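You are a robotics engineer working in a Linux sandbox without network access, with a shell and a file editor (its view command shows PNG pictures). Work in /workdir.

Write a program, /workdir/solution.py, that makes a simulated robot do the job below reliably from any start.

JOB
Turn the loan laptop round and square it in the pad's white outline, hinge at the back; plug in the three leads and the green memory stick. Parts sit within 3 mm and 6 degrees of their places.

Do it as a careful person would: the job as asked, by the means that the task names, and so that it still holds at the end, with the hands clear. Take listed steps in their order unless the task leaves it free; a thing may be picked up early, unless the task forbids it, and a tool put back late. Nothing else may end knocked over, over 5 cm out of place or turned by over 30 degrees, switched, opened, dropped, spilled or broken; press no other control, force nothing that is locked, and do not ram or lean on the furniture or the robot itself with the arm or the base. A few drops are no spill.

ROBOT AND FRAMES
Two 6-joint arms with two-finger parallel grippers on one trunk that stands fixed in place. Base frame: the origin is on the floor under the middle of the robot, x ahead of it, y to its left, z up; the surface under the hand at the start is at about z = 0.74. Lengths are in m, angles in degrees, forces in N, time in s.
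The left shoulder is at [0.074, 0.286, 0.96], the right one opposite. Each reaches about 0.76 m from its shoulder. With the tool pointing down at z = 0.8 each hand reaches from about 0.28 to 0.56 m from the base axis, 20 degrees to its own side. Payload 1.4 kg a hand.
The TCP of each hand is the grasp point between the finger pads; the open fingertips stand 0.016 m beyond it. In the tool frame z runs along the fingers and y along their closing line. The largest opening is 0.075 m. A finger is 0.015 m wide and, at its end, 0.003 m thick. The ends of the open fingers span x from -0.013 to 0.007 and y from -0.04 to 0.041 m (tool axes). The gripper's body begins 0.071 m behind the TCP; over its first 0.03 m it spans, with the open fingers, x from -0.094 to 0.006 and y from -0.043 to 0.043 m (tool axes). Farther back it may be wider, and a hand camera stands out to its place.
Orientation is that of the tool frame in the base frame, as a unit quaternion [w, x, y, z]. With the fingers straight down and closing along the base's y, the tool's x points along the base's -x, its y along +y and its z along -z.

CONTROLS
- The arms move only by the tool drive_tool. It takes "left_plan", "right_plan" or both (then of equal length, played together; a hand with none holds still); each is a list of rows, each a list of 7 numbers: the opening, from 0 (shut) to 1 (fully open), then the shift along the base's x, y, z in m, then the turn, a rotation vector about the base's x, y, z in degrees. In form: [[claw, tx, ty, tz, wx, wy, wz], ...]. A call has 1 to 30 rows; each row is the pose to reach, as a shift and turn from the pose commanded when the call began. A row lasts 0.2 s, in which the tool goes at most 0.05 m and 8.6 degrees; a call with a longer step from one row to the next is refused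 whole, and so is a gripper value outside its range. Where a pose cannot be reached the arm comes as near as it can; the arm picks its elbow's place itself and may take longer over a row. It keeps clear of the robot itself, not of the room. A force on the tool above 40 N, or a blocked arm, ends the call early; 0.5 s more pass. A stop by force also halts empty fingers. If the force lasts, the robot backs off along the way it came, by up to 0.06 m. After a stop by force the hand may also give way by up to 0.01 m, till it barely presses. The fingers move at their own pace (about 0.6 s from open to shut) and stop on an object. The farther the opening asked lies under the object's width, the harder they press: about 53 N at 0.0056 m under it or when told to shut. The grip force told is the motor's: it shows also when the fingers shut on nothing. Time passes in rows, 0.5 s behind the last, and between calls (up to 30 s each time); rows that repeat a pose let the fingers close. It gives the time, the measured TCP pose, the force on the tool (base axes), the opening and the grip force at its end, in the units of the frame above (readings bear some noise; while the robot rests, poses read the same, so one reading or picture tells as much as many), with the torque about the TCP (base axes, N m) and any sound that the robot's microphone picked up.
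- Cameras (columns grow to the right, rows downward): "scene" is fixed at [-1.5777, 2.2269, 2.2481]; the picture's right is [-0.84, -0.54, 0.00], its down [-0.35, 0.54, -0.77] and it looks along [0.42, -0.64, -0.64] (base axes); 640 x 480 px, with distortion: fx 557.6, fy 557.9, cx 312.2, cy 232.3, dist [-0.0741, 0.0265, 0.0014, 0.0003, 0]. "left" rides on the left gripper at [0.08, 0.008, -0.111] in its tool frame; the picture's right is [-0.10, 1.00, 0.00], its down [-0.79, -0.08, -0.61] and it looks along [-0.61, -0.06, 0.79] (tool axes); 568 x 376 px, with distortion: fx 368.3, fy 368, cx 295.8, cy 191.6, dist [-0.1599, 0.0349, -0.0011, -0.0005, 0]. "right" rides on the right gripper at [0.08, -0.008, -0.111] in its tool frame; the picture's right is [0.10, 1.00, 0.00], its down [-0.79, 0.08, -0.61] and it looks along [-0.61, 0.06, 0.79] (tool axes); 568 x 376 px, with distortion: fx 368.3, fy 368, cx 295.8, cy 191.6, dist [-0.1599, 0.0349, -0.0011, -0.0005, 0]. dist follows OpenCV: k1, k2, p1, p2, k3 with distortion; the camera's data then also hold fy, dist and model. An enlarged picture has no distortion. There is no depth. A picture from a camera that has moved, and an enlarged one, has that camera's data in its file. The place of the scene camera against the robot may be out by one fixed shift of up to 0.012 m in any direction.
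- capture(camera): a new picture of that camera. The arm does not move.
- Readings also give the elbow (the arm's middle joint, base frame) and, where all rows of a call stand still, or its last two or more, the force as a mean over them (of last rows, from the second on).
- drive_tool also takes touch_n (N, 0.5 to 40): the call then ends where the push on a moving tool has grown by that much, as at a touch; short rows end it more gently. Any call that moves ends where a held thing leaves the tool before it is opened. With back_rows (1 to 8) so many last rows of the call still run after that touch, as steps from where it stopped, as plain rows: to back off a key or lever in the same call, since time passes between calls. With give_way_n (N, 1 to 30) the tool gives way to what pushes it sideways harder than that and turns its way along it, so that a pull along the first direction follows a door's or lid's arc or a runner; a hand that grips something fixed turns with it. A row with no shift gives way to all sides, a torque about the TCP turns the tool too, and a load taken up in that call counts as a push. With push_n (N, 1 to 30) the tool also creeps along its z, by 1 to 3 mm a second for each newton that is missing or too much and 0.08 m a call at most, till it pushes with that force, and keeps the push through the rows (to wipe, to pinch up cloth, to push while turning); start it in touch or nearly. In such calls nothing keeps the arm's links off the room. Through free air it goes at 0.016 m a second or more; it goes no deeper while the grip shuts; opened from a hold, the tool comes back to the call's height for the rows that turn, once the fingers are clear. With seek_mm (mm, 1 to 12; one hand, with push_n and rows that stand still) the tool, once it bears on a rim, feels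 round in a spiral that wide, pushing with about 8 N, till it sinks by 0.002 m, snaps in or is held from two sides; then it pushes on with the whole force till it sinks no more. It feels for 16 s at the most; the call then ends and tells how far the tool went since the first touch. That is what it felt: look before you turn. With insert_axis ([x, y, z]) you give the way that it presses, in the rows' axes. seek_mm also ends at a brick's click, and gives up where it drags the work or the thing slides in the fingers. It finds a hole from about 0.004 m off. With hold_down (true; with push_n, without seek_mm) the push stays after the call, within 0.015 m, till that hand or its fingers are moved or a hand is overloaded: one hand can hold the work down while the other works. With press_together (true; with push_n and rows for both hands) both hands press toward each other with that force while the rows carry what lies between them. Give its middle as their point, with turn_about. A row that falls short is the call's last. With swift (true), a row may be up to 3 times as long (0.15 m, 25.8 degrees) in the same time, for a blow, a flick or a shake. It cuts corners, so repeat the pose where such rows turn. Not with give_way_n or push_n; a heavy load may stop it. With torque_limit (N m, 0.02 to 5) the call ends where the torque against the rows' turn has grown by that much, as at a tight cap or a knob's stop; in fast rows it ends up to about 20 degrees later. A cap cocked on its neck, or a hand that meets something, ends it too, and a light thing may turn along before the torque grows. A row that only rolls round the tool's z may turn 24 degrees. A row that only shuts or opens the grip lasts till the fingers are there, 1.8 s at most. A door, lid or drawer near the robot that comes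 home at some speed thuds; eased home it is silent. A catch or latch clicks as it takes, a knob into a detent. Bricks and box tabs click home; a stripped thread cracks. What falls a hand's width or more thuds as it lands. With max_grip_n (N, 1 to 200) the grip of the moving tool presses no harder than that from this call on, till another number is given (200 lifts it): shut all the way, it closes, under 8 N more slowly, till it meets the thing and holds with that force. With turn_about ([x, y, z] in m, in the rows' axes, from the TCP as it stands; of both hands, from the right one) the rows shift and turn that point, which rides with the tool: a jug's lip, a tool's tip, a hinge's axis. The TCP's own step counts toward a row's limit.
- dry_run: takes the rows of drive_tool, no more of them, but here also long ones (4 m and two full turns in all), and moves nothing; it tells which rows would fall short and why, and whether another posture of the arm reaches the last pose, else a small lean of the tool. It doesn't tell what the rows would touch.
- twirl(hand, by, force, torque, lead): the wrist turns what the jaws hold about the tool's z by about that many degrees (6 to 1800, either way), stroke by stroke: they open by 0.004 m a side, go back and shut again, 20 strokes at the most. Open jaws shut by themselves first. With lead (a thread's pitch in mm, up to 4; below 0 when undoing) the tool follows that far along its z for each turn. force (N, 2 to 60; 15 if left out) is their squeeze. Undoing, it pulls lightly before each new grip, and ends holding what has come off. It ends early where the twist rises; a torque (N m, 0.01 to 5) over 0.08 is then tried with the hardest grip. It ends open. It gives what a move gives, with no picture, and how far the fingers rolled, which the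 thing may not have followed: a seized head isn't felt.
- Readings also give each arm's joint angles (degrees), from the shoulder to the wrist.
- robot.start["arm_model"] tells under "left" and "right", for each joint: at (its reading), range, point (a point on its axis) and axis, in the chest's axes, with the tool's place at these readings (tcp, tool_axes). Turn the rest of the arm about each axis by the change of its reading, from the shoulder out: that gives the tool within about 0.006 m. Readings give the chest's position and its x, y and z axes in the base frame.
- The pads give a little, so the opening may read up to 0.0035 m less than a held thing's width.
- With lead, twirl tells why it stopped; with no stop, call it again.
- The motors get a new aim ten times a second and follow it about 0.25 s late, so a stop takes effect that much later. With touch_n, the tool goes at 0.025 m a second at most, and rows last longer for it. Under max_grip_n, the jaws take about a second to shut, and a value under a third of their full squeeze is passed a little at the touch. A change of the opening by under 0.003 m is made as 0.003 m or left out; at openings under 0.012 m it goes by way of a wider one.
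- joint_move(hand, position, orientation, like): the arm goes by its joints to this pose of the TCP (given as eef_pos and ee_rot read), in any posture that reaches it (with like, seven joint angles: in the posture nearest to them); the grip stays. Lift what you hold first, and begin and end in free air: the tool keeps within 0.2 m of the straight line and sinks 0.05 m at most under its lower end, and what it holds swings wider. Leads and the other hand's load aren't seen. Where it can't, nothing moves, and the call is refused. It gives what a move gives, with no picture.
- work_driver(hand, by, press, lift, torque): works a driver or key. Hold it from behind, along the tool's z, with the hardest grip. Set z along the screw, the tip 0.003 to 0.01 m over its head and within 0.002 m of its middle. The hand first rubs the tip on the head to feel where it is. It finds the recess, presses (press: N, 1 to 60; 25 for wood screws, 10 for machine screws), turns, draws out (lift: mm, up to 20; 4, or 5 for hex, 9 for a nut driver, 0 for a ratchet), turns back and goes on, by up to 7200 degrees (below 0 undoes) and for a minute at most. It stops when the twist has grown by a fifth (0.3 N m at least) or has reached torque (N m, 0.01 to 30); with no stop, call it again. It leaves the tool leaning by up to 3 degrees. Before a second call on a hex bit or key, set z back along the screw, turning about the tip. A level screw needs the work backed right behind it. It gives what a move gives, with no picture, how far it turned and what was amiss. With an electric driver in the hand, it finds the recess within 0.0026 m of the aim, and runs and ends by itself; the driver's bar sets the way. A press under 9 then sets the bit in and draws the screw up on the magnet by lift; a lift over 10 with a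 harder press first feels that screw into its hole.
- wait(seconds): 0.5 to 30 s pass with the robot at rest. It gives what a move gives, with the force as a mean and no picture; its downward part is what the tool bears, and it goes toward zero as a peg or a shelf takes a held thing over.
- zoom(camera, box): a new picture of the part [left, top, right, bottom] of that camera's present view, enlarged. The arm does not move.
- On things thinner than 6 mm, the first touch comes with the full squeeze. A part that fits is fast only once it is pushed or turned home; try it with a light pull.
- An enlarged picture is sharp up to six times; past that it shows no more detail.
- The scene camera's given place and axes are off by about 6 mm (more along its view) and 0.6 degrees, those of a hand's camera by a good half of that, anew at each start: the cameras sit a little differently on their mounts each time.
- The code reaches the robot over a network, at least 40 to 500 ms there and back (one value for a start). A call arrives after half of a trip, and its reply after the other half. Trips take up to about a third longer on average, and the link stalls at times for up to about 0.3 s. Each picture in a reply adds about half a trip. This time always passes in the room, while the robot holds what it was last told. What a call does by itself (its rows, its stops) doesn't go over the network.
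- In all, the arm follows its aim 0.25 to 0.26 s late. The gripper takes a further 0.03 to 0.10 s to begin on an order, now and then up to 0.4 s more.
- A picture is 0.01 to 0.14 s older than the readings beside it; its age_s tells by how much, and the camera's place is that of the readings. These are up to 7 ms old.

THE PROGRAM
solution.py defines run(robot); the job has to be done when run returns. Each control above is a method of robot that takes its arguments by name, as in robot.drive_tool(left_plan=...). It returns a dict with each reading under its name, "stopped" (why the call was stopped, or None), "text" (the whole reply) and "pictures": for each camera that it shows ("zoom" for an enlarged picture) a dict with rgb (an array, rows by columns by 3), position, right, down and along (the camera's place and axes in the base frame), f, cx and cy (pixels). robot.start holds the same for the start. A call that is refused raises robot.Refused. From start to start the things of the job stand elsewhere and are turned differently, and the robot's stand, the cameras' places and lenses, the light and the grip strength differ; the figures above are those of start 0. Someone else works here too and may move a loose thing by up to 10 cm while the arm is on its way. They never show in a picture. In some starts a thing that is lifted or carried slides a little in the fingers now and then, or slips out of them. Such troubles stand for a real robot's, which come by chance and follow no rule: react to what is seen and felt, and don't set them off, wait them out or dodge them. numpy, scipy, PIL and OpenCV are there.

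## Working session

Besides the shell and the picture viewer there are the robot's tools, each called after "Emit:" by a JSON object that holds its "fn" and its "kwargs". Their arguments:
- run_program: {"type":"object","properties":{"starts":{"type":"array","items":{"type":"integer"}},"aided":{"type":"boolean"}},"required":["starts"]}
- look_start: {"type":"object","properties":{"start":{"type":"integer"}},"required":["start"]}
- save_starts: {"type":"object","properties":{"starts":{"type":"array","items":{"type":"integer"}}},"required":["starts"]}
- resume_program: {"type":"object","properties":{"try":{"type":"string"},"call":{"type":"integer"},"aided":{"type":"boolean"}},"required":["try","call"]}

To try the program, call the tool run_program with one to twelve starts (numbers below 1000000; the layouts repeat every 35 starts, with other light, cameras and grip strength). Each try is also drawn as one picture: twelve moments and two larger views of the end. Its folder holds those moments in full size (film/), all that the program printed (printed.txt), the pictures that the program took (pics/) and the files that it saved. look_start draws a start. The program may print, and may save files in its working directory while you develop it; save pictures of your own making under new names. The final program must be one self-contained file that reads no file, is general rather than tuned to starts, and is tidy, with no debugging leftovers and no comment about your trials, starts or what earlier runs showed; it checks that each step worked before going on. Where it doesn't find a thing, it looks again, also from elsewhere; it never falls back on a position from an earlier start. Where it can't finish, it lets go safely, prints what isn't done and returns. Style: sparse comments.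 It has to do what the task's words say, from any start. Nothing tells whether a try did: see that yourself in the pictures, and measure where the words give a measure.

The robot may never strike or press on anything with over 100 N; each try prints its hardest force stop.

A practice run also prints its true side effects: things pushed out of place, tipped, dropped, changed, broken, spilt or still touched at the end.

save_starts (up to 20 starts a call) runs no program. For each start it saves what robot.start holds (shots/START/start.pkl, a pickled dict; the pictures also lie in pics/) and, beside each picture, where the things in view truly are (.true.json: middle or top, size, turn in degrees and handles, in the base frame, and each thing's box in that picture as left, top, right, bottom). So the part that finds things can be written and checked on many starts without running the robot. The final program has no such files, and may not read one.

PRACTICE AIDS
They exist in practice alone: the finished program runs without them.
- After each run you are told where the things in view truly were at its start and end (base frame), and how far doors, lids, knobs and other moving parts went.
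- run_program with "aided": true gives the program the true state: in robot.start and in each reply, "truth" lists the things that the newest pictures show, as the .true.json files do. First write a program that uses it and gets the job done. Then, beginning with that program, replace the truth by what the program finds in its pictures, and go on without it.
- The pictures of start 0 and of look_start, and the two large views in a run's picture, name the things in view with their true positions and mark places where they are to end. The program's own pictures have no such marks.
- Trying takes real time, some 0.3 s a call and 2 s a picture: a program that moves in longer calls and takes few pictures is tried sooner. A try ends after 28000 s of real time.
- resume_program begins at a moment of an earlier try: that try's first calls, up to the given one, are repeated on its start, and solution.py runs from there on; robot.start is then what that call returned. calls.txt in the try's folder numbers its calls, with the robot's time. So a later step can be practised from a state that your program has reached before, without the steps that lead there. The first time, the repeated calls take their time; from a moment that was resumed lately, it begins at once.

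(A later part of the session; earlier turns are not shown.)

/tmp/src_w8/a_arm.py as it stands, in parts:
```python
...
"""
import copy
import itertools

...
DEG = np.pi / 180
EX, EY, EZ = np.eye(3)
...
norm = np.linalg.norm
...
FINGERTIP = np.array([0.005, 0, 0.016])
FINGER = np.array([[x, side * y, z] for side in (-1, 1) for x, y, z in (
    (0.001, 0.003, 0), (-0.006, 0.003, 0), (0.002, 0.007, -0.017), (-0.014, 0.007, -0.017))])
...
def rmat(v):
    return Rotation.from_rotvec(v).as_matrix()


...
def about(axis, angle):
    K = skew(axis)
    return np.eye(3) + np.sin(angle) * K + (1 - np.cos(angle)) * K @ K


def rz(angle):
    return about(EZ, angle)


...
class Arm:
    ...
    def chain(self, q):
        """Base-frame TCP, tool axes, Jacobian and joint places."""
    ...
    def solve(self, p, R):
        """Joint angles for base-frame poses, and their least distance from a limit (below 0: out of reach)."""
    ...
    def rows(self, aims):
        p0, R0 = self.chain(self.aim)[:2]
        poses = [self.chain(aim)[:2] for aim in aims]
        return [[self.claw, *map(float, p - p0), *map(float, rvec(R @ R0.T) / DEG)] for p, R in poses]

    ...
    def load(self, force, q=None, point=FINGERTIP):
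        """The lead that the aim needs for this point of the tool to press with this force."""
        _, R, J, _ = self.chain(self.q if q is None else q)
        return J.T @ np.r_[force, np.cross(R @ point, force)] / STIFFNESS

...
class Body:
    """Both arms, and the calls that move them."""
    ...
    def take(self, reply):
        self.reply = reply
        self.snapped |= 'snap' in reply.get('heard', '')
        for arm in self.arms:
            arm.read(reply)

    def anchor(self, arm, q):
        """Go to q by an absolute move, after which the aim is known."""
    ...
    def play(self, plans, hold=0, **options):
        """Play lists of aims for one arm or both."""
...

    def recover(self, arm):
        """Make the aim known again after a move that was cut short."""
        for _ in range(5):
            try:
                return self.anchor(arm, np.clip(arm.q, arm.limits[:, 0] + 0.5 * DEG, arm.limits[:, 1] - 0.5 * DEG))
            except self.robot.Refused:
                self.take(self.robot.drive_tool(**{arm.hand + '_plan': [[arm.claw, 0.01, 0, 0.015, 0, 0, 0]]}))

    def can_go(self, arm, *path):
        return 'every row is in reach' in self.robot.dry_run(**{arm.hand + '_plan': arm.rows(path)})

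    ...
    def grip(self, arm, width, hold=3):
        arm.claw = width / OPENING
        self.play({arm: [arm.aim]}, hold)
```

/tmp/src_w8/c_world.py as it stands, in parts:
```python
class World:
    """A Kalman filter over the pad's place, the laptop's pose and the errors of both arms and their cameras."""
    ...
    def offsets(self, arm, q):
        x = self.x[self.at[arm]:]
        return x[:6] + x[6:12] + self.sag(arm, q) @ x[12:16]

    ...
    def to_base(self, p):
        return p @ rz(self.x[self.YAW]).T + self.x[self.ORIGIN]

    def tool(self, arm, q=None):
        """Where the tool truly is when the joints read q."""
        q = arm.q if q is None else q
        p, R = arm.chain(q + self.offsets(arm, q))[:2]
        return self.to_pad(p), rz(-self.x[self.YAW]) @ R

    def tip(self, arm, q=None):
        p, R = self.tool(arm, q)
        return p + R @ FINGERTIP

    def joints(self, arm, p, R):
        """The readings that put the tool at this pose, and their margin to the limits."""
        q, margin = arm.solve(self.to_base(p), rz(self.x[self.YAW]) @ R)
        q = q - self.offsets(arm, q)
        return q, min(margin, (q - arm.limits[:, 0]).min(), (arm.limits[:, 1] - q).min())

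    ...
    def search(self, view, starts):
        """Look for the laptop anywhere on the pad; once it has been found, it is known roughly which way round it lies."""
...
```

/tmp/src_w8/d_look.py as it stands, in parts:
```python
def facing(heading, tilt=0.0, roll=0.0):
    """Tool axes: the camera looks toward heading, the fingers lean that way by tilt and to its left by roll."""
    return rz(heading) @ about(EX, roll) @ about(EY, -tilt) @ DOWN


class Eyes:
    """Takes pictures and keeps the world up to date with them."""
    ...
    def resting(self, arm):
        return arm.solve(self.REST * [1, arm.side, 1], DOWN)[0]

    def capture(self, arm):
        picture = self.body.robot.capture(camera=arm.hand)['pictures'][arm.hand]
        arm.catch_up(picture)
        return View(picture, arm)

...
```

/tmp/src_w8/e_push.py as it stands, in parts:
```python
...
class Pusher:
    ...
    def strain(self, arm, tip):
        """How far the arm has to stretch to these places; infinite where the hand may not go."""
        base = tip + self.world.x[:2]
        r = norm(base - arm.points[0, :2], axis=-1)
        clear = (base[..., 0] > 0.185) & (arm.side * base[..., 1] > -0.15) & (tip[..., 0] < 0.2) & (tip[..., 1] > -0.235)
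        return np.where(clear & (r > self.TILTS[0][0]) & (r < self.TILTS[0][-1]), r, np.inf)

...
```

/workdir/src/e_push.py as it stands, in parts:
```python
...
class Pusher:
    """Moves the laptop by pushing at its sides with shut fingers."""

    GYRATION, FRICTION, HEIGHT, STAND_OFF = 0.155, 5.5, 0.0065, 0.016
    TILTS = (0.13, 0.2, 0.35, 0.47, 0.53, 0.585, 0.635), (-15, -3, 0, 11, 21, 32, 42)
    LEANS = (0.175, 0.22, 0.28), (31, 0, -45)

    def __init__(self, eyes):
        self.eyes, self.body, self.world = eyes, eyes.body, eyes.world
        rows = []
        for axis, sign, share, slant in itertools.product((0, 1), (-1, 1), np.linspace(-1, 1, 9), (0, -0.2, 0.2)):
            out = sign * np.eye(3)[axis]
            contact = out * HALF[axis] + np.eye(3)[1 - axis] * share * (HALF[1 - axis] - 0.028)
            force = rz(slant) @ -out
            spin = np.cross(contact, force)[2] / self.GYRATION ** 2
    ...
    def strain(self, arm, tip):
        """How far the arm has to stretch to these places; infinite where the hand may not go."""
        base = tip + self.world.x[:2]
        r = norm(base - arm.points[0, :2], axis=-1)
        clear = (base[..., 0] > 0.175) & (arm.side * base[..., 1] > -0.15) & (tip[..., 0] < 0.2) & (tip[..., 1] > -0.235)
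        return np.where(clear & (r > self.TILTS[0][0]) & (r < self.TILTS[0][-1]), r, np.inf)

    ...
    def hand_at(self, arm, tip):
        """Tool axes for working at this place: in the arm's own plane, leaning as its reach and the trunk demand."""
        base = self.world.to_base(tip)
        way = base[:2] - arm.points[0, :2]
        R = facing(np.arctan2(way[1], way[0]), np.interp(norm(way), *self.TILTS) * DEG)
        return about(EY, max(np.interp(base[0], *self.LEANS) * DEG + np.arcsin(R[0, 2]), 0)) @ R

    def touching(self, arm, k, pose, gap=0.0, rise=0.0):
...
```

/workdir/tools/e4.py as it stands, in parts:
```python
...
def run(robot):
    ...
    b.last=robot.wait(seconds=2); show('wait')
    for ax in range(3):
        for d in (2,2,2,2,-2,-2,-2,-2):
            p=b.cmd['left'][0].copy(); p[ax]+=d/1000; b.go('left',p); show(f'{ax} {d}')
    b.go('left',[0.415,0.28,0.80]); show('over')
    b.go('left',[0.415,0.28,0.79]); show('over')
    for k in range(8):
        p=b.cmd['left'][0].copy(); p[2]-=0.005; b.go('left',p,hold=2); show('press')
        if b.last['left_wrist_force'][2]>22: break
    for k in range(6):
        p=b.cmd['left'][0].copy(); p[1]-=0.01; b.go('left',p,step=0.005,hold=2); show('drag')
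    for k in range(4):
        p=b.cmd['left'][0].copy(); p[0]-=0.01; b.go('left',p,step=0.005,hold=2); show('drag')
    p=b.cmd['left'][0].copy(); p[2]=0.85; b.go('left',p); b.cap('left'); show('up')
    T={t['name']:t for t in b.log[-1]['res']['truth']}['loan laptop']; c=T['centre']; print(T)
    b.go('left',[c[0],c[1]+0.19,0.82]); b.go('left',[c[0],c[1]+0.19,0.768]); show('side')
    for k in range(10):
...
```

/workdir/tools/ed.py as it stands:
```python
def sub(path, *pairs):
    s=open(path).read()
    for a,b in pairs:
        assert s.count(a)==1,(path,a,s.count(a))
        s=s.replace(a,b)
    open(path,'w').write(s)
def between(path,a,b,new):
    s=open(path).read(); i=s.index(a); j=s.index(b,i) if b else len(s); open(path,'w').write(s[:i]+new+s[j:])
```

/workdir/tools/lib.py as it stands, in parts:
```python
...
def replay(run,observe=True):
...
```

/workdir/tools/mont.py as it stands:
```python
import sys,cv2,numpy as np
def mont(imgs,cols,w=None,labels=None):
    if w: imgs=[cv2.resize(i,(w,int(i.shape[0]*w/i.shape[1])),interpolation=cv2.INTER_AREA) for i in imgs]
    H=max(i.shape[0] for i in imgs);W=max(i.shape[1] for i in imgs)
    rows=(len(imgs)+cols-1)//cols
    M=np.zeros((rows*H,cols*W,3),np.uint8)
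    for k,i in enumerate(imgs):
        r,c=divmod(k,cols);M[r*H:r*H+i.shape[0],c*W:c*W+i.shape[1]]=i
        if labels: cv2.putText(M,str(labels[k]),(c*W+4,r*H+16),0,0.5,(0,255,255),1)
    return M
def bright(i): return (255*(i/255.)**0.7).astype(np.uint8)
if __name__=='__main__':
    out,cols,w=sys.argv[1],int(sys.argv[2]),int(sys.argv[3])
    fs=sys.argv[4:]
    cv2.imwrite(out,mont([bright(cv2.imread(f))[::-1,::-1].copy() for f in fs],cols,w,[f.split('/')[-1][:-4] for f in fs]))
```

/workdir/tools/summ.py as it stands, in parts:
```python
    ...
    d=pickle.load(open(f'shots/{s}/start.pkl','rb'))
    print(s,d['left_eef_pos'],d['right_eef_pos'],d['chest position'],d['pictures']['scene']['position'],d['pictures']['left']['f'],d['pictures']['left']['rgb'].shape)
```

```bash
cd /workdir && ./sh 033_start96 1 30 'xxx'; ./sh 033_start131 1 200 'xxx' | grep -A1 stroke | grep -v '^--' | head -60; cat > /tmp/a.py <<'E'
from lib import *
for i,name,kw,r,v,b,w in replay('033_start96',False):
    if i>=37 and i<52:
        a=b.left; print(i,name,{k:(len(x) if 'plan' in k else '') for k,x in kw.items()}, np.round(a.q/DEG), r.get('left_eef_pos'), r.get('left_wrist_force'), r.get('stopped'), [ (k,x) for k,x in r.items() if 'reach' in k][:1])
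E
./py /tmp/a.py | cut -c1-330
```

```text
7 look left 1 1 0 lap [ 1.7 175.7] 51.4 true ([ 1., 174.], 52.0)
10 look right 1 1 0 lap [ 1.5 175.2] 51.4 true ([ 1., 174.], 52.0)
16 stroke left 29 130.0 True
19 look left 0 0 0 lap [-35.2 128.2] 29.7 true ([-38., 128.], 29.0)
22 look left 1 1 0 lap [-37.1 128.2] 29.1 true ([-38., 128.], 29.0)
27 stroke left 105 156.0 True
30 look left 1 1 0 lap [-8.1 23.7] 4.8 true ([-9., 23.], 5.0)
35 stroke left 102 25.1 True
38 look left 1 1 0 lap [-7.3 3.6] 2.1 true ([-7., 3.], 2.0)
41 look left 1 1 0 lap [-7.1 3.5] 2.0 true ([-7., 3.], 2.0)
43 !!! None stopped in row 18 (left hand): the force on the tool passed its limit at 40 N (the readings are from after the stop); the commanded pose is now the measured o
44 TROUBLE
46 TROUBLE
48 TROUBLE
50 TROUBLE
52 TROUBLE
54 TROUBLE
56 TROUBLE
58 TROUBLE
60 TROUBLE
62 TROUBLE
64 TROUBLE
66 TROUBLE
68 TROUBLE
70 TROUBLE
72 TROUBLE
74 TROUBLE
76 TROUBLE
78 TROUBLE
80 TROUBLE
16 stroke left 29 130.0 True
19 look left 0 0 0 lap [-37.8 125.4] 28.6 true ([-40., 126.], 28.0)
27 stroke left 105 156.0 True
30 look left 1 1 0 lap [-13.6 22.6] 3.4 true ([-14., 22.], 4.0)
35 stroke left 95 23.0 True
38 look left 1 1 0 lap [-8.7 2.5] 1.8 true ([-9., 3.], 2.0)
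42 stroke left 18 9.5 False
43 stroke left 21 12.6 False
55 stroke left 17 9.5 True
58 look left 1 1 0 lap [-2.2 2. ] 1.0 true ([-2., 2.], 1.0)
70 stroke left 107 2.9 True
73 look left 1 1 0 lap [-1.5 -0.3] 0.3 true ([-2., -0.], 0.0)
81 stroke left 18 2.0 True
84 look left 1 1 0 lap [ 1. -0.7] -0.2 true ([ 1., -1.], 0.0)
90 stroke left 45 1.3 True
93 look left 1 1 0 lap [-2. -0.4] 0.4 true ([-3., -0.], 1.0)
103 stroke left 21 2.8 True
106 look left 1 1 0 lap [ 0.9 -1.2] -0.5 true ([ 1., -1.], 0.0)
114 stroke right 78 1.4 True
117 look right 1 1 0 lap [1.3 0.1] -0.2 true ([ 1., -0.], 0.0)
127 stroke left 48 1.7 True
130 look left 1 1 0 lap [-1.3 -0.1] 0.5 true ([-2., -0.], 1.0)
138 stroke left 24 2.3 True
141 look left 1 1 0 lap [ 3.5 -0.5] -1.0 true ([ 3., -1.], -1.0)
152 stroke left 51 5.6 True
155 look left 1 1 0 lap [-1.4 -0.2] 0.6 true ([-2., -0.], 1.0)
164 stroke left 26 2.9 True
167 look left 1 1 0 lap [ 3.8 -0.9] -1.2 true ([ 4., -1.], -1.0)
174 stroke left 51 6.3 True
177 look left 1 1 0 lap [-1. -0.5] 0.5 true ([-1., -0.], 1.0)
187 stroke left 23 2.4 True
190 look left 1 1 0 lap [ 2. -0.6] -0.4 true ([ 2., -1.], 0.0)
196 stroke left 48 2.7 True
199 look left 1 1 0 lap [-0.4 -0. ] 0.5 true ([-1., -0.], 1.0)
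37 joint_move {'hand': '', 'position': '', 'orientation': '', 'like': ''} [ 24.  18. 109.  69.  77.  38.] [0.25, 0.1463, 0.9018] [0.5, -0.3, -0.2] None []
38 capture {'camera': ''} [ 24.  18. 109.  69.  77.  38.] None None None []
39 drive_tool {'left_plan': 8} [ 29.  24. 101.  58.  70.  84.] [0.3193, 0.0458, 0.8993] [-2.7, 1.1, 0.4] None []
40 joint_move {'hand': '', 'position': '', 'orientation': '', 'like': ''} [ 29.  24. 101.  58.  70.  84.] [0.3193, 0.0465, 0.8994] [-1.2, -0.2, -1.7] None []
41 capture {'camera': ''} [ 29.  24. 101.  58.  70.  84.] None None None []
42 dry_run {'left_plan': 6} [ 29.  24. 101.  58.  70.  84.] None None None [('every row is in reach', '')]
43 drive_tool {'left_plan': 18} [ 32.  34. 131.  45.  81.  -6.] [0.1645, 0.2095, 0.7726] [0.5, -0.2, 0.0] stopped in row 18 (left hand): the force on the tool passed its limit at 40 N (the readings are from after the stop); the commanded pose is now the measured one []
44 joint_move {'hand': '', 'position': '', 'orientation': '', 'like': ''} [ 32.  33. 131.  45.  81.  -6.] [0.1645, 0.2097, 0.7727] [1.4, -0.3, 1.0] None []
45 drive_tool {'left_plan': 16} [ 32.  33. 131.  45.  81.  -6.] [0.1645, 0.2097, 0.7727] [0.5, -1.3, -0.2] None [('left hand out of reach, approached as far as the arm can', "row 1 (row 1: the arm would meet the robot's body; short by 0.02 m and 0.0 degrees)")]
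46 joint_move {'hand': '', 'position': '', 'orientation': '', 'like': ''} [ 32.  33. 131.  45.  81.  -6.] [0.1645, 0.2097, 0.7727] [0.5, -0.2, 0.3] None []
47 drive_tool {'left_plan': 16} [ 32.  33. 131.  45.  81.  -6.] [0.1645, 0.2097, 0.7727] [0.4, 0.0, 0.7] None [('left hand out of reach, approached as far as the arm can', "row 1 (row 1: the arm would meet the robot's body; short by 0.021 m and 0.0 degrees)")]
48 joint_move {'hand': '', 'position': '', 'orientation': '', 'like': ''} [ 32.  33. 131.  45.  81.  -6.] [0.1645, 0.2097, 0.7727] [-0.3, -0.4, -0.3] None []
49 drive_tool {'left_plan': 16} [ 32.  33. 131.  45.  81.  -6.] [0.1645, 0.2097, 0.7727] [0.7, 0.6, 0.1] None [('left hand out of reach, approached as far as the arm can', "row 1 (row 1: the arm would meet the robot's body; short by 0.021 m and 0.0 degrees)")]
50 joint_move {'hand': '', 'position': '', 'orientation': '', 'like': ''} [ 32.  33. 131.  45.  81.  -6.] [0.1645, 0.2097, 0.7727] [0.2, -0.1, -0.4] None []
51 drive_tool {'left_plan': 16} [ 32.  33. 131.  45.  81.  -6.] [0.1645, 0.2097, 0.7727] [-0.2, 0.0, -0.1] None [('left hand out of reach, approached as far as the arm can', "row 1 (row 1: the arm would meet the robot's body; short by 0.021 m and 0.0 degrees)")]
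```

View /workdir/runs/033_start96/film.png

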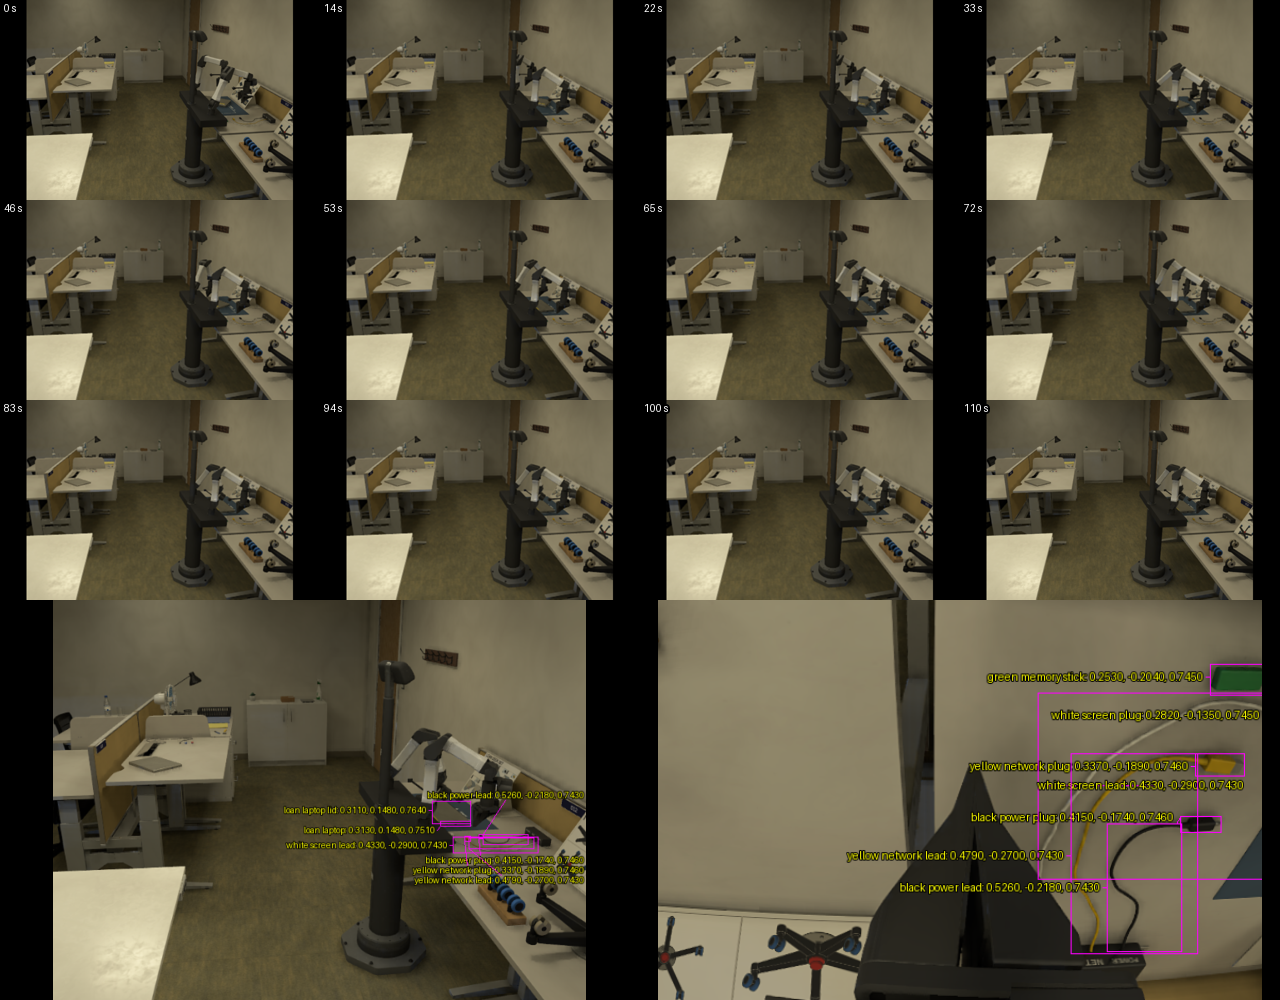

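```bash
cd /workdir && cat > /tmp/a.py <<'E'
from lib import *
mm=lambda v:np.round(np.array(v)*1000,1)
for i,name,kw,r,v,b,w in replay('033_start96'):
    a=b.left
    if i==40: a.aim=a.solve(np.array(kw['position']),Rotation.from_quat(np.roll(kw['orientation'],-1)).as_matrix())[0]
    if i==43:
        print(a.limits.T/DEG, a.points[:2]); print(r['text'][:900])
        p0,R0=a.chain(a.aim)[:2]
        for row in kw['left_plan'][-6:]:
            p=p0+row[1:4]; R=rmat(np.array(row[4:])*DEG)@R0; q=a.solve(p,R)[0]; tp,tR=w.tool(a,q)
            print(mm(p), q/DEG, 'true tip', mm(w.to_base(w.tip(a,q))), mm(w.tip(a,q)), 'z',tR[:,2].round(2)*100, 'body', mm(tp+tR@[-0.094,0.0,-0.071]), mm(tp+tR@[-0.094,0.043,-0.071])[2], mm(tp+tR@[-0.094,-0.043,-0.071])[2])
        print(w.offsets(a,a.q)/DEG, mm(w.tip(a)))
        break
E
./py /tmp/a.py | cut -c1-330; ls runs/033_start96/film | head -20
```

```text
[[-148.  -88.    2.  -88.    2. -118.]
 [ 173.  118.  175.   88.  178.  118.]] [[0.1 0.3 0.9]
 [0.1 0.3 1. ]]
clock: 77.6
left_eef_pos: [0.1645, 0.2095, 0.7726]
left_ee_rot: [-0.259, 0.298, 0.919, -0.016]
left_wrist_force: [0.5, -0.2, 0.0]
left_mean force: [1.35, -0.78, 4.75]
left_torque: [0.03, 0.03, 0.03]
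left_finger_gap: 0.0
left_gripper_force: 0.2
left_joint angles: [32.2, 33.5, 0.0, 130.7, 44.7, 81.2, -6.0]
left_elbow: [0.2002, 0.212, 1.1801]
right_eef_pos: [0.2399, -0.442, 0.9315]
right_ee_rot: [-0.004, 0.0, 1.0, -0.004]
right_wrist_force: [0.2, 0.1, -0.4]
right_mean force: [2.16, -0.21, 0.71]
right_torque: [-0.02, -0.01, 0.01]
right_finger_gap: 0.0
right_gripper_force: 44.8
right_joint angles: [-32.0, -0.3, 0.0, 116.1, 64.3, 90.6, -31.9]
right_elbow: [0.076, -0.3099, 1.2238]
left joints allow a turn about the tool's z of: [50.0, -110.0]
chest position: [0.0, 0.0001, 0.9601]
chest axes: [[1.0, 0.0, 0.0], [0.0, 1.0, 0.0], [0.0, 0.0, 1.0]]
stops so far: 1, the hardest at 40 N
stopped in row 
[183.2 193.  808.7] [ 32.4  25.4 127.3  51.4  81.5  -0.2] true tip [173.4 196.5 797. ] [-144.8   51.3   54.7] z [-42.   9. -91.] body [-31.7  -4.1  93.7] 87.8 99.5
[175.8 205.7 805.2] [ 32.7  25.5 129.4  50.8  82.4  -6.7] true tip [166.  209.9 793.7] [-152.1   64.8   51.4] z [-43.  11. -90.] body [-44.9  -2.2  88.4] 81.2 95.6
[176.4 205.3 782.6] [ 32.7  30.  129.9  45.9  82.4  -6.7] true tip [166.8 209.5 771.1] [-151.3   64.3   28.8] z [-43.  11. -90.] body [-44.1  -2.7  65.8] 58.6 73.0
[169.8 209.5 756.9] [ 32.7  35.5 131.   40.4  82.4  -6.7] true tip [160.2 213.6 745.5] [-157.9   68.5    3.3] z [-45.  12. -89.] body [-50.    1.1  37.8] 30.6 45.0
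[169.8 209.5 756.9] [ 32.7  35.5 131.   40.4  82.4  -6.7] true tip [160.2 213.6 745.5] [-157.9   68.5    3.3] z [-45.  12. -89.] body [-50.    1.1  37.8] 30.6 45.0
[169.8 209.5 756.9] [ 32.7  35.5 131.   40.4  82.4  -6.7] true tip [160.2 213.6 745.5] [-157.9   68.5    3.3] z [-45.  12. -89.] body [-50.    1.1  37.8] 30.6 45.0
[-0.4 -0.4  0.1 -0.1 -0.2  0.5] [-163.9   68.4   19.5]
00_0s.png
01_14s.png
02_22s.png
03_33s.png
04_46s.png
05_53s.png
06_65s.png
07_72s.png
08_83s.png
09_94s.png
10_100s.png
11_110s.png
```

```bash
cd /workdir && cat > /tmp/exp.py <<'E'
import pickle
def run(robot):
    now = robot.start
    robot.start = pickle.load(open('/workdir/runs/033_start96/log.pkl','rb'))[0][2]
    b = Body(robot); b.take(now); a = b.right; a.claw = 1.0
    b.anchor(a, a.solve(np.array([0.27, -0.12, 0.87]), facing(75*DEG, 40*DEG))[0])
    b.grip(a, 0.075)
    cv2.imwrite('r.png', robot.capture(camera='right')['pictures']['right']['rgb'][::-1, ::-1, ::-1])
    cv2.imwrite('l.png', robot.capture(camera='left')['pictures']['left']['rgb'][::-1, ::-1, ::-1])
    for row in ([0.01,0,0],[0.02,0,0],[0.04,0,0],[0,0,0.04],[0.01,0,0.015],[0.03,0,0.03]):
        print(row, robot.dry_run(left_plan=[[0,*row,0,0,0]])['text'][:200].replace('\n',' '))
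E
./build /tmp/exp.py
```

```text
(no output)
```

Emit:
{"fn": "resume_program", "kwargs": {"try": "033_start96", "call": 43, "aided": true}}

```text
start 96: the program ran to its end; ended at 82 s after 10 calls; force stops 1, the hardest at 40 N; side effects: none; picture: runs/034_start96/film.png
truly, at the start (base frame, m): loan laptop middle [0.321, 0.319, 0.751], turned -38.0 degrees; black power plug middle [0.415, -0.174, 0.746], turned 5.0 degrees; yellow network plug middle [0.337, -0.189, 0.746], turned -5.0 degrees; white screen plug middle [0.282, -0.135, 0.745], turned -8.0 degrees; green memory stick middle [0.253, -0.204, 0.745], turned 6.0 degrees; white screen lead middle [0.433, -0.29, 0.743]; yellow network lead middle [0.479, -0.27, 0.743]; black power lead middle [0.526, -0.218, 0.743]; loan laptop lid middle [0.32, 0.319, 0.764], turned to -0.0 degrees (shut 0.0, open 110.0)
truly, at the end (base frame, m): loan laptop middle [0.313, 0.148, 0.751], turned -88.0 degrees; black power plug middle [0.415, -0.174, 0.746], turned 5.0 degrees; yellow network plug middle [0.337, -0.189, 0.746], turned -5.0 degrees; loan laptop lid middle [0.311, 0.148, 0.764], turned to -0.0 degrees (shut 0.0, open 110.0); white screen lead middle [0.433, -0.29, 0.743]; yellow network lead middle [0.479, -0.27, 0.743]; black power lead middle [0.526, -0.218, 0.743]
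truly, parts that move: loan laptop lid turns from 0 (shut) to 110 (open) degrees: -0 at the start, -0 to -0 on the way, -0 at the end
[0.01, 0, 0] every row is in reach
[0.02, 0, 0] every row is in reach
[0.04, 0, 0] every row is in reach
[0, 0, 0.04] left hand would fall short: row 1 (row 1: the arm would meet the robot's body; short by 0.033 m and 0.0 degrees; no clear posture reaches the last pose from here)
[0.01, 0, 0.015] every row is in reach
[0.03, 0, 0.03] every row is in reach
```

```bash
cd /workdir && python3 -c "
import cv2,numpy as np
a=np.hstack([cv2.imread('runs/034_start96/%s.png'%k) for k in 'rl']); a=(255*(a/255.)**0.55).astype('uint8'); cv2.imwrite('/tmp/v.png',cv2.resize(a,None,fx=1.3,fy=1.3))"
```

```text
(no output)
```

View /tmp/v.png

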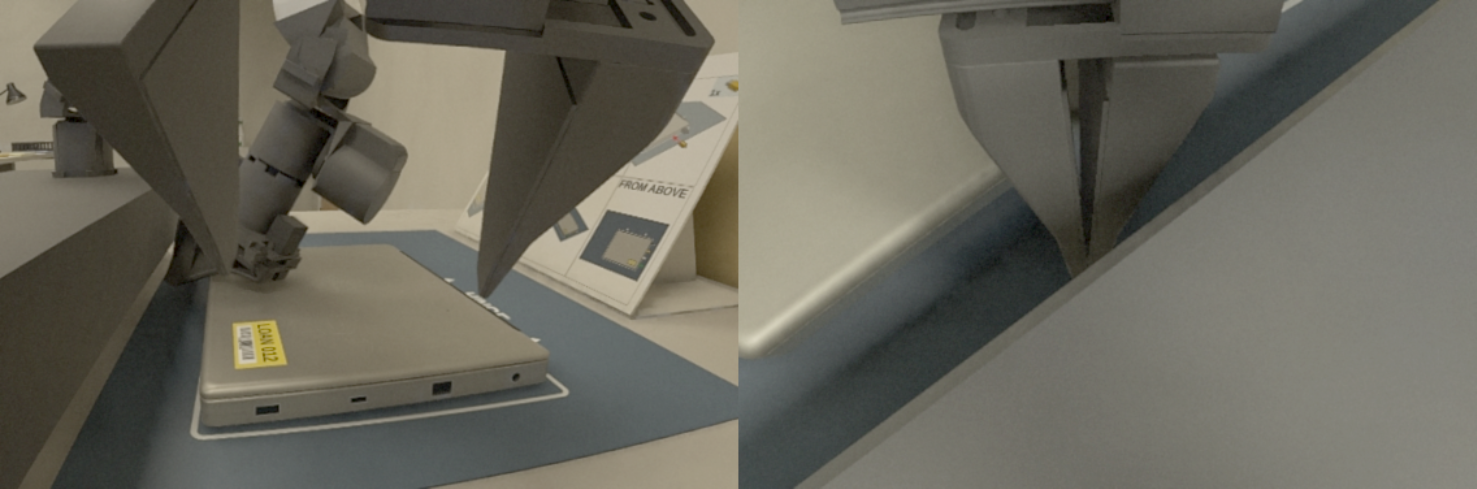

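```bash
cd /workdir && cat > /tmp/exp.py <<'E'
import re
def run(robot):
    b = Body(robot); w = World(b); e = Eyes(b, w); pu = Pusher(e)
    for arm in (b.right, b.left):
        b.anchor(arm, e.resting(arm)); arm.claw = 0.0
    b.play({arm: [arm.aim] for arm in b.arms}, hold=3)
    w.x[:3] = 0, 0, 0.741; w.x[7:] = 0
    out = open('map.txt', 'w'); xs = np.arange(0.225, 0.14, -0.003)
    for arm, y in ((b.left, 0.03), (b.left, 0.14), (b.left, 0.21), (b.left, 0.27), (b.right, 0.03)):
        for lean in (0, 5, 10, 15):
            s = ''
            for head in (0, 30, 60, 90, 120):
                R = about(EY, lean * DEG) @ facing(-arm.side * head * DEG); lim = []
                for h in (0.0065, 0.05):
                    qs = [w.joints(arm, np.array([x, y, h]) - R @ FINGERTIP, R) for x in xs]
                    t = robot.dry_run(**{arm.hand + '_plan': arm.rows([q for q, m in qs])})['text']
                    m = re.search(r'rows? (\d+)', t) if 'every row' not in t else None
                    lim.append(xs[int(m.group(1)) - 1] + 0.003 if m else xs[-1])
                flank = (FINGER @ R.T @ EX).max()
                s += f'  {lim[0]*1000:.0f}/{lim[1]*1000:.0f}+{flank*1000:.0f}'
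            print(arm.hand, y, 'lean', lean, s, file=out, flush=True)
E
./build /tmp/exp.py
```

```text
(no output)
```

Emit:
{"fn": "run_program", "kwargs": {"starts": [96], "aided": true}}

```text
start 96: the program ran to its end; ended at 24 s after 203 calls; force stops 0; side effects: none; picture: runs/035_start96/film.png
truly, at the start (base frame, m): loan laptop middle [0.321, 0.319, 0.751], turned -38.0 degrees; black power plug middle [0.415, -0.174, 0.746], turned 5.0 degrees; yellow network plug middle [0.337, -0.189, 0.746], turned -5.0 degrees; white screen plug middle [0.282, -0.135, 0.745], turned -8.0 degrees; green memory stick middle [0.253, -0.204, 0.745], turned 6.0 degrees; white screen lead middle [0.433, -0.29, 0.743]; yellow network lead middle [0.479, -0.27, 0.743]; black power lead middle [0.526, -0.218, 0.743]; loan laptop lid middle [0.32, 0.319, 0.764], turned to -0.0 degrees (shut 0.0, open 110.0)
truly, at the end (base frame, m): loan laptop middle [0.321, 0.319, 0.751], turned -38.0 degrees; black power plug middle [0.415, -0.174, 0.746], turned 5.0 degrees; yellow network plug middle [0.337, -0.189, 0.746], turned -5.0 degrees; white screen plug middle [0.282, -0.135, 0.745], turned -8.0 degrees; green memory stick middle [0.253, -0.204, 0.745], turned 6.0 degrees; loan laptop lid middle [0.32, 0.319, 0.764], turned to -0.0 degrees (shut 0.0, open 110.0); white screen lead middle [0.433, -0.29, 0.743]; yellow network lead middle [0.479, -0.27, 0.743]; black power lead middle [0.526, -0.218, 0.743]
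truly, parts that move: loan laptop lid turns from 0 (shut) to 110 (open) degrees: -0 at the start, -0 to -0 on the way, -0 at the end
```

```bash
cd /workdir && cat runs/035*/map.txt
```

```text
left 0.03 lean 0   165/165+14  180/174+16  195/183+13  207/186+7  228/225+7
left 0.03 lean 5   162/165+15  174/168+17  186/177+14  198/180+8  228/213+9
left 0.03 lean 10   156/165+17  168/165+18  180/171+16  189/174+10  228/201+10
left 0.03 lean 15   153/165+18  159/165+19  171/165+17  180/168+11  222/192+11
left 0.14 lean 0   165/165+14  180/174+16  195/183+13  207/186+7  228/225+7
left 0.14 lean 5   162/165+15  174/168+17  186/177+14  198/180+8  228/213+9
left 0.14 lean 10   156/165+17  168/165+18  180/171+16  189/174+10  228/201+10
left 0.14 lean 15   153/165+18  159/165+19  171/165+17  180/168+11  222/192+11
left 0.21 lean 0   186/165+14  183/189+16  195/183+13  207/186+7  228/225+7
left 0.21 lean 5   168/165+15  174/177+17  186/177+14  198/180+8  228/213+9
left 0.21 lean 10   156/165+17  165/168+18  180/171+16  189/174+10  228/201+10
left 0.21 lean 15   153/165+18  159/165+19  171/165+17  180/168+11  222/192+11
left 0.27 lean 0   198/210+14  186/192+16  195/183+13  207/186+7  228/225+7
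left 0.27 lean 5   180/201+15  174/183+17  186/177+14  198/180+8  228/213+9
left 0.27 lean 10   165/192+17  165/174+18  180/171+16  189/174+10  228/201+10
left 0.27 lean 15   153/177+18  159/165+19  171/165+17  180/168+11  222/192+11
right 0.03 lean 0   165/165+14  180/174+16  195/183+13  207/186+7  228/225+7
right 0.03 lean 5   159/165+15  174/168+17  186/177+14  198/180+8  228/213+9
right 0.03 lean 10   156/165+17  168/165+18  180/171+16  189/174+10  228/201+10
right 0.03 lean 15   150/165+18  159/165+19  171/165+17  180/168+11  222/192+11
```

```bash
cd /workdir && cat > /tmp/e.py <<'E'
from ed import *
sub('src/e_push.py',
("""        \"\"\"Tool axes for working at this place: in the arm's own plane, leaning as its reach and the trunk demand.\"\"\"
        base = self.world.to_base(tip)
        way = base[:2] - arm.points[0, :2]
        R = facing(np.arctan2(way[1], way[0]), np.interp(norm(way), *self.TILTS) * DEG)
        return about(EY, max(np.interp(base[0], *self.LEANS) * DEG + np.arcsin(R[0, 2]), 0)) @ R
""","""        \"\"\"Tool axes for working at this place: leaning out as far as it needs, and near the trunk square to that.\"\"\"
        base = self.world.to_base(tip)
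        way = base[:2] - arm.points[0, :2]
        heading = np.arctan2(way[1], way[0])
        return facing(heading, np.interp(norm(way), *self.TILTS) * DEG) @ rz(np.interp(base[0], (0.21, 0.24), (heading, 0)))
"""),
("""    LEANS = (0.175, 0.22, 0.28), (31, 0, -45)
""",""),
("(base[..., 0] > 0.175)","(base[..., 0] > 0.185)"))
between('src/a_arm.py',"    def recover(self, arm):","    def can_go",'''    def recover(self, arm):
        """After a move that was cut short, get clear of the trunk and make the aim known again."""
        shift = lambda *way: {arm.hand + '_plan': [[arm.claw, *way, 0, 0, 0]]}
        for _ in range(5):
            if "robot's body" not in self.robot.dry_run(**shift(0, 0, 0.04))['text']:
                with contextlib.suppress(self.robot.Refused):
                    return self.anchor(arm, np.clip(arm.q, arm.limits[:, 0] + 0.5 * DEG, arm.limits[:, 1] - 0.5 * DEG))
            self.take(self.robot.drive_tool(**shift(0.01, 0, 0.012)))

''')
sub('src/a_arm.py',("import copy\n","import contextlib\nimport copy\n"))
E
./py /tmp/e.py && ./mk && grep -n -A14 "def recover" src/a_arm.py
```

```text
224:    def recover(self, arm):
225-        """After a move that was cut short, get clear of the trunk and make the aim known again."""
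226-        shift = lambda *way: {arm.hand + '_plan': [[arm.claw, *way, 0, 0, 0]]}
227-        for _ in range(5):
228-            if "robot's body" not in self.robot.dry_run(**shift(0, 0, 0.04))['text']:
229-                with contextlib.suppress(self.robot.Refused):
230-                    return self.anchor(arm, np.clip(arm.q, arm.limits[:, 0] + 0.5 * DEG, arm.limits[:, 1] - 0.5 * DEG))
231-            self.take(self.robot.drive_tool(**shift(0.01, 0, 0.012)))
232-
233-    def can_go(self, arm, *path):
234-        return 'every row is in reach' in self.robot.dry_run(**{arm.hand + '_plan': arm.rows(path)})
235-
236-    def go(self, arm, *path, hold=2, pace=1.0):
237-        aims = [arm.aim]
238-        for q in path[:-1]:
```

Emit:
{"fn": "run_program", "kwargs": {"starts": [96,131,201,236], "aided": true}}

```text
start 96: the program ran to its end; ended at 445 s after 340 calls; force stops 0; side effects: none; picture: runs/036_start96/film.png
truly, at the start (base frame, m): loan laptop middle [0.321, 0.319, 0.751], turned -38.0 degrees; black power plug middle [0.415, -0.174, 0.746], turned 5.0 degrees; yellow network plug middle [0.337, -0.189, 0.746], turned -5.0 degrees; white screen plug middle [0.282, -0.135, 0.745], turned -8.0 degrees; green memory stick middle [0.253, -0.204, 0.745], turned 6.0 degrees; white screen lead middle [0.433, -0.29, 0.743]; yellow network lead middle [0.479, -0.27, 0.743]; black power lead middle [0.526, -0.218, 0.743]; loan laptop lid middle [0.32, 0.319, 0.764], turned to -0.0 degrees (shut 0.0, open 110.0)
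truly, at the end (base frame, m): loan laptop middle [0.319, 0.145, 0.751], turned -90.0 degrees; black power plug middle [0.403, -0.031, 0.752], turned 3.0 degrees; yellow network plug middle [0.35, -0.03, 0.752], turned 0.0 degrees; white screen plug middle [0.298, -0.033, 0.752], turned 0.0 degrees; green memory stick middle [0.246, -0.034, 0.752], turned 0.0 degrees; white screen lead middle [0.439, -0.23, 0.743]; loan laptop lid middle [0.318, 0.145, 0.764], turned to -0.0 degrees (shut 0.0, open 110.0); yellow network lead middle [0.48, -0.181, 0.744]; black power lead middle [0.521, -0.135, 0.745]
truly, parts that move: loan laptop lid turns from 0 (shut) to 110 (open) degrees: -0 at the start, -0 to -0 on the way, -0 at the end
END lap [-0.3  0.3] 0.2 true (array([-1., -0.]), 0.0) [1, 1, 1, 1] 445 s 340 calls b15+ y15+ w15+ g12- g9+ strokes 6 picks 4 scans 5

start 131: the program ran to its end; ended at 401 s after 302 calls; force stops 0; side effects: none; picture: runs/036_start131/film.png
truly, at the start (base frame, m): loan laptop middle [0.321, 0.319, 0.751], turned -38.0 degrees; black power plug middle [0.415, -0.174, 0.746], turned 5.0 degrees; yellow network plug middle [0.337, -0.189, 0.746], turned -5.0 degrees; white screen plug middle [0.282, -0.135, 0.745], turned -8.0 degrees; green memory stick middle [0.253, -0.204, 0.745], turned 6.0 degrees; white screen lead middle [0.433, -0.29, 0.743]; yellow network lead middle [0.479, -0.27, 0.743]; black power lead middle [0.526, -0.218, 0.743]; loan laptop lid middle [0.32, 0.319, 0.764], turned to -0.0 degrees (shut 0.0, open 110.0)
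truly, at the end (base frame, m): loan laptop middle [0.319, 0.145, 0.751], turned -90.0 degrees; black power plug middle [0.403, -0.031, 0.752], turned 3.0 degrees; yellow network plug middle [0.35, -0.03, 0.752], turned 1.0 degrees; white screen plug middle [0.298, -0.033, 0.752], turned 0.0 degrees; green memory stick middle [0.246, -0.035, 0.751], turned 0.0 degrees; white screen lead middle [0.439, -0.23, 0.744]; loan laptop lid middle [0.318, 0.145, 0.764], turned to -0.0 degrees (shut 0.0, open 110.0); yellow network lead middle [0.48, -0.181, 0.744]
truly, parts that move: loan laptop lid turns from 0 (shut) to 110 (open) degrees: -0 at the start, -0 to -0 on the way, -0 at the end
END lap [0.  0.2] 0.2 true (array([-1., -0.]), 0.0) [1, 1, 1, 1] 401 s 302 calls b12+ y12+ w12+ g24+ strokes 6 picks 4 scans 5

start 201: the program ran to its end; ended at 508 s after 360 calls; force stops 0; side effects: none; picture: runs/036_start201/film.png
truly, at the start (base frame, m): loan laptop middle [0.321, 0.319, 0.751], turned -38.0 degrees; black power plug middle [0.415, -0.174, 0.746], turned 5.0 degrees; yellow network plug middle [0.337, -0.189, 0.746], turned -5.0 degrees; white screen plug middle [0.282, -0.135, 0.745], turned -8.0 degrees; green memory stick middle [0.253, -0.204, 0.745], turned 6.0 degrees; loan laptop lid middle [0.32, 0.319, 0.764], turned to -0.0 degrees (shut 0.0, open 110.0); white screen lead middle [0.433, -0.29, 0.743]; yellow network lead middle [0.479, -0.27, 0.743]; black power lead middle [0.526, -0.218, 0.743]; loan desk leaflet middle [0.678, 0.288, 0.873], turned -91.0 degrees
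truly, at the end (base frame, m): loan laptop middle [0.319, 0.145, 0.751], turned -90.0 degrees; black power plug middle [0.404, -0.031, 0.752], turned 3.0 degrees; green memory stick middle [0.247, -0.034, 0.751], turned 0.0 degrees; white screen lead middle [0.439, -0.23, 0.743]; loan laptop lid middle [0.318, 0.145, 0.764], turned to -0.0 degrees (shut 0.0, open 110.0); yellow network lead middle [0.48, -0.181, 0.744]; black power lead middle [0.521, -0.135, 0.745]
truly, parts that move: loan laptop lid turns from 0 (shut) to 110 (open) degrees: -0 at the start, -0 to -0 on the way, -0 at the end
Trouble: a move ended early: stopped in row 5 (right hand): the held thing left the tool; the commanded pose is now the measured one
END lap [0.  1.2] 0.4 true (array([-1., -0.]), 0.0) [1, 1, 1, 1] 508 s 360 calls b18+ y15+ w9+ g12+ strokes 6 picks 6 scans 9

start 236: the program ran to its end; ended at 508 s after 381 calls; force stops 0; side effects: none; picture: runs/036_start236/film.png
truly, at the start (base frame, m): loan laptop middle [0.321, 0.319, 0.751], turned -38.0 degrees; black power plug middle [0.415, -0.174, 0.746], turned 5.0 degrees; yellow network plug middle [0.337, -0.189, 0.746], turned -5.0 degrees; white screen plug middle [0.282, -0.135, 0.745], turned -8.0 degrees; green memory stick middle [0.253, -0.204, 0.745], turned 6.0 degrees; loan laptop lid middle [0.32, 0.319, 0.764], turned to -0.0 degrees (shut 0.0, open 110.0); white screen lead middle [0.433, -0.29, 0.743]; yellow network lead middle [0.479, -0.27, 0.743]; black power lead middle [0.526, -0.218, 0.743]; loan desk leaflet middle [0.678, 0.288, 0.873], turned -91.0 degrees
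truly, at the end (base frame, m): loan laptop middle [0.319, 0.145, 0.751], turned -90.0 degrees; black power plug middle [0.404, -0.031, 0.752], turned 3.0 degrees; yellow network plug middle [0.351, -0.03, 0.752], turned 1.0 degrees; white screen plug middle [0.299, -0.033, 0.752], turned 0.0 degrees; green memory stick middle [0.247, -0.034, 0.752], turned 0.0 degrees; white screen lead middle [0.439, -0.23, 0.743]; loan laptop lid middle [0.318, 0.145, 0.764], turned to -0.0 degrees (shut 0.0, open 110.0); yellow network lead middle [0.48, -0.181, 0.744]; black power lead middle [0.521, -0.135, 0.745]
truly, parts that move: loan laptop lid turns from 0 (shut) to 110 (open) degrees: -0 at the start, -0 to -0 on the way, -0 at the end
END lap [-0.4  0.4] 0.3 true (array([-1., -0.]), 0.0) [1, 1, 1, 1] 508 s 381 calls b18+ y12+ w9+ g12- g12- g12+ strokes 8 picks 4 scans 5
```

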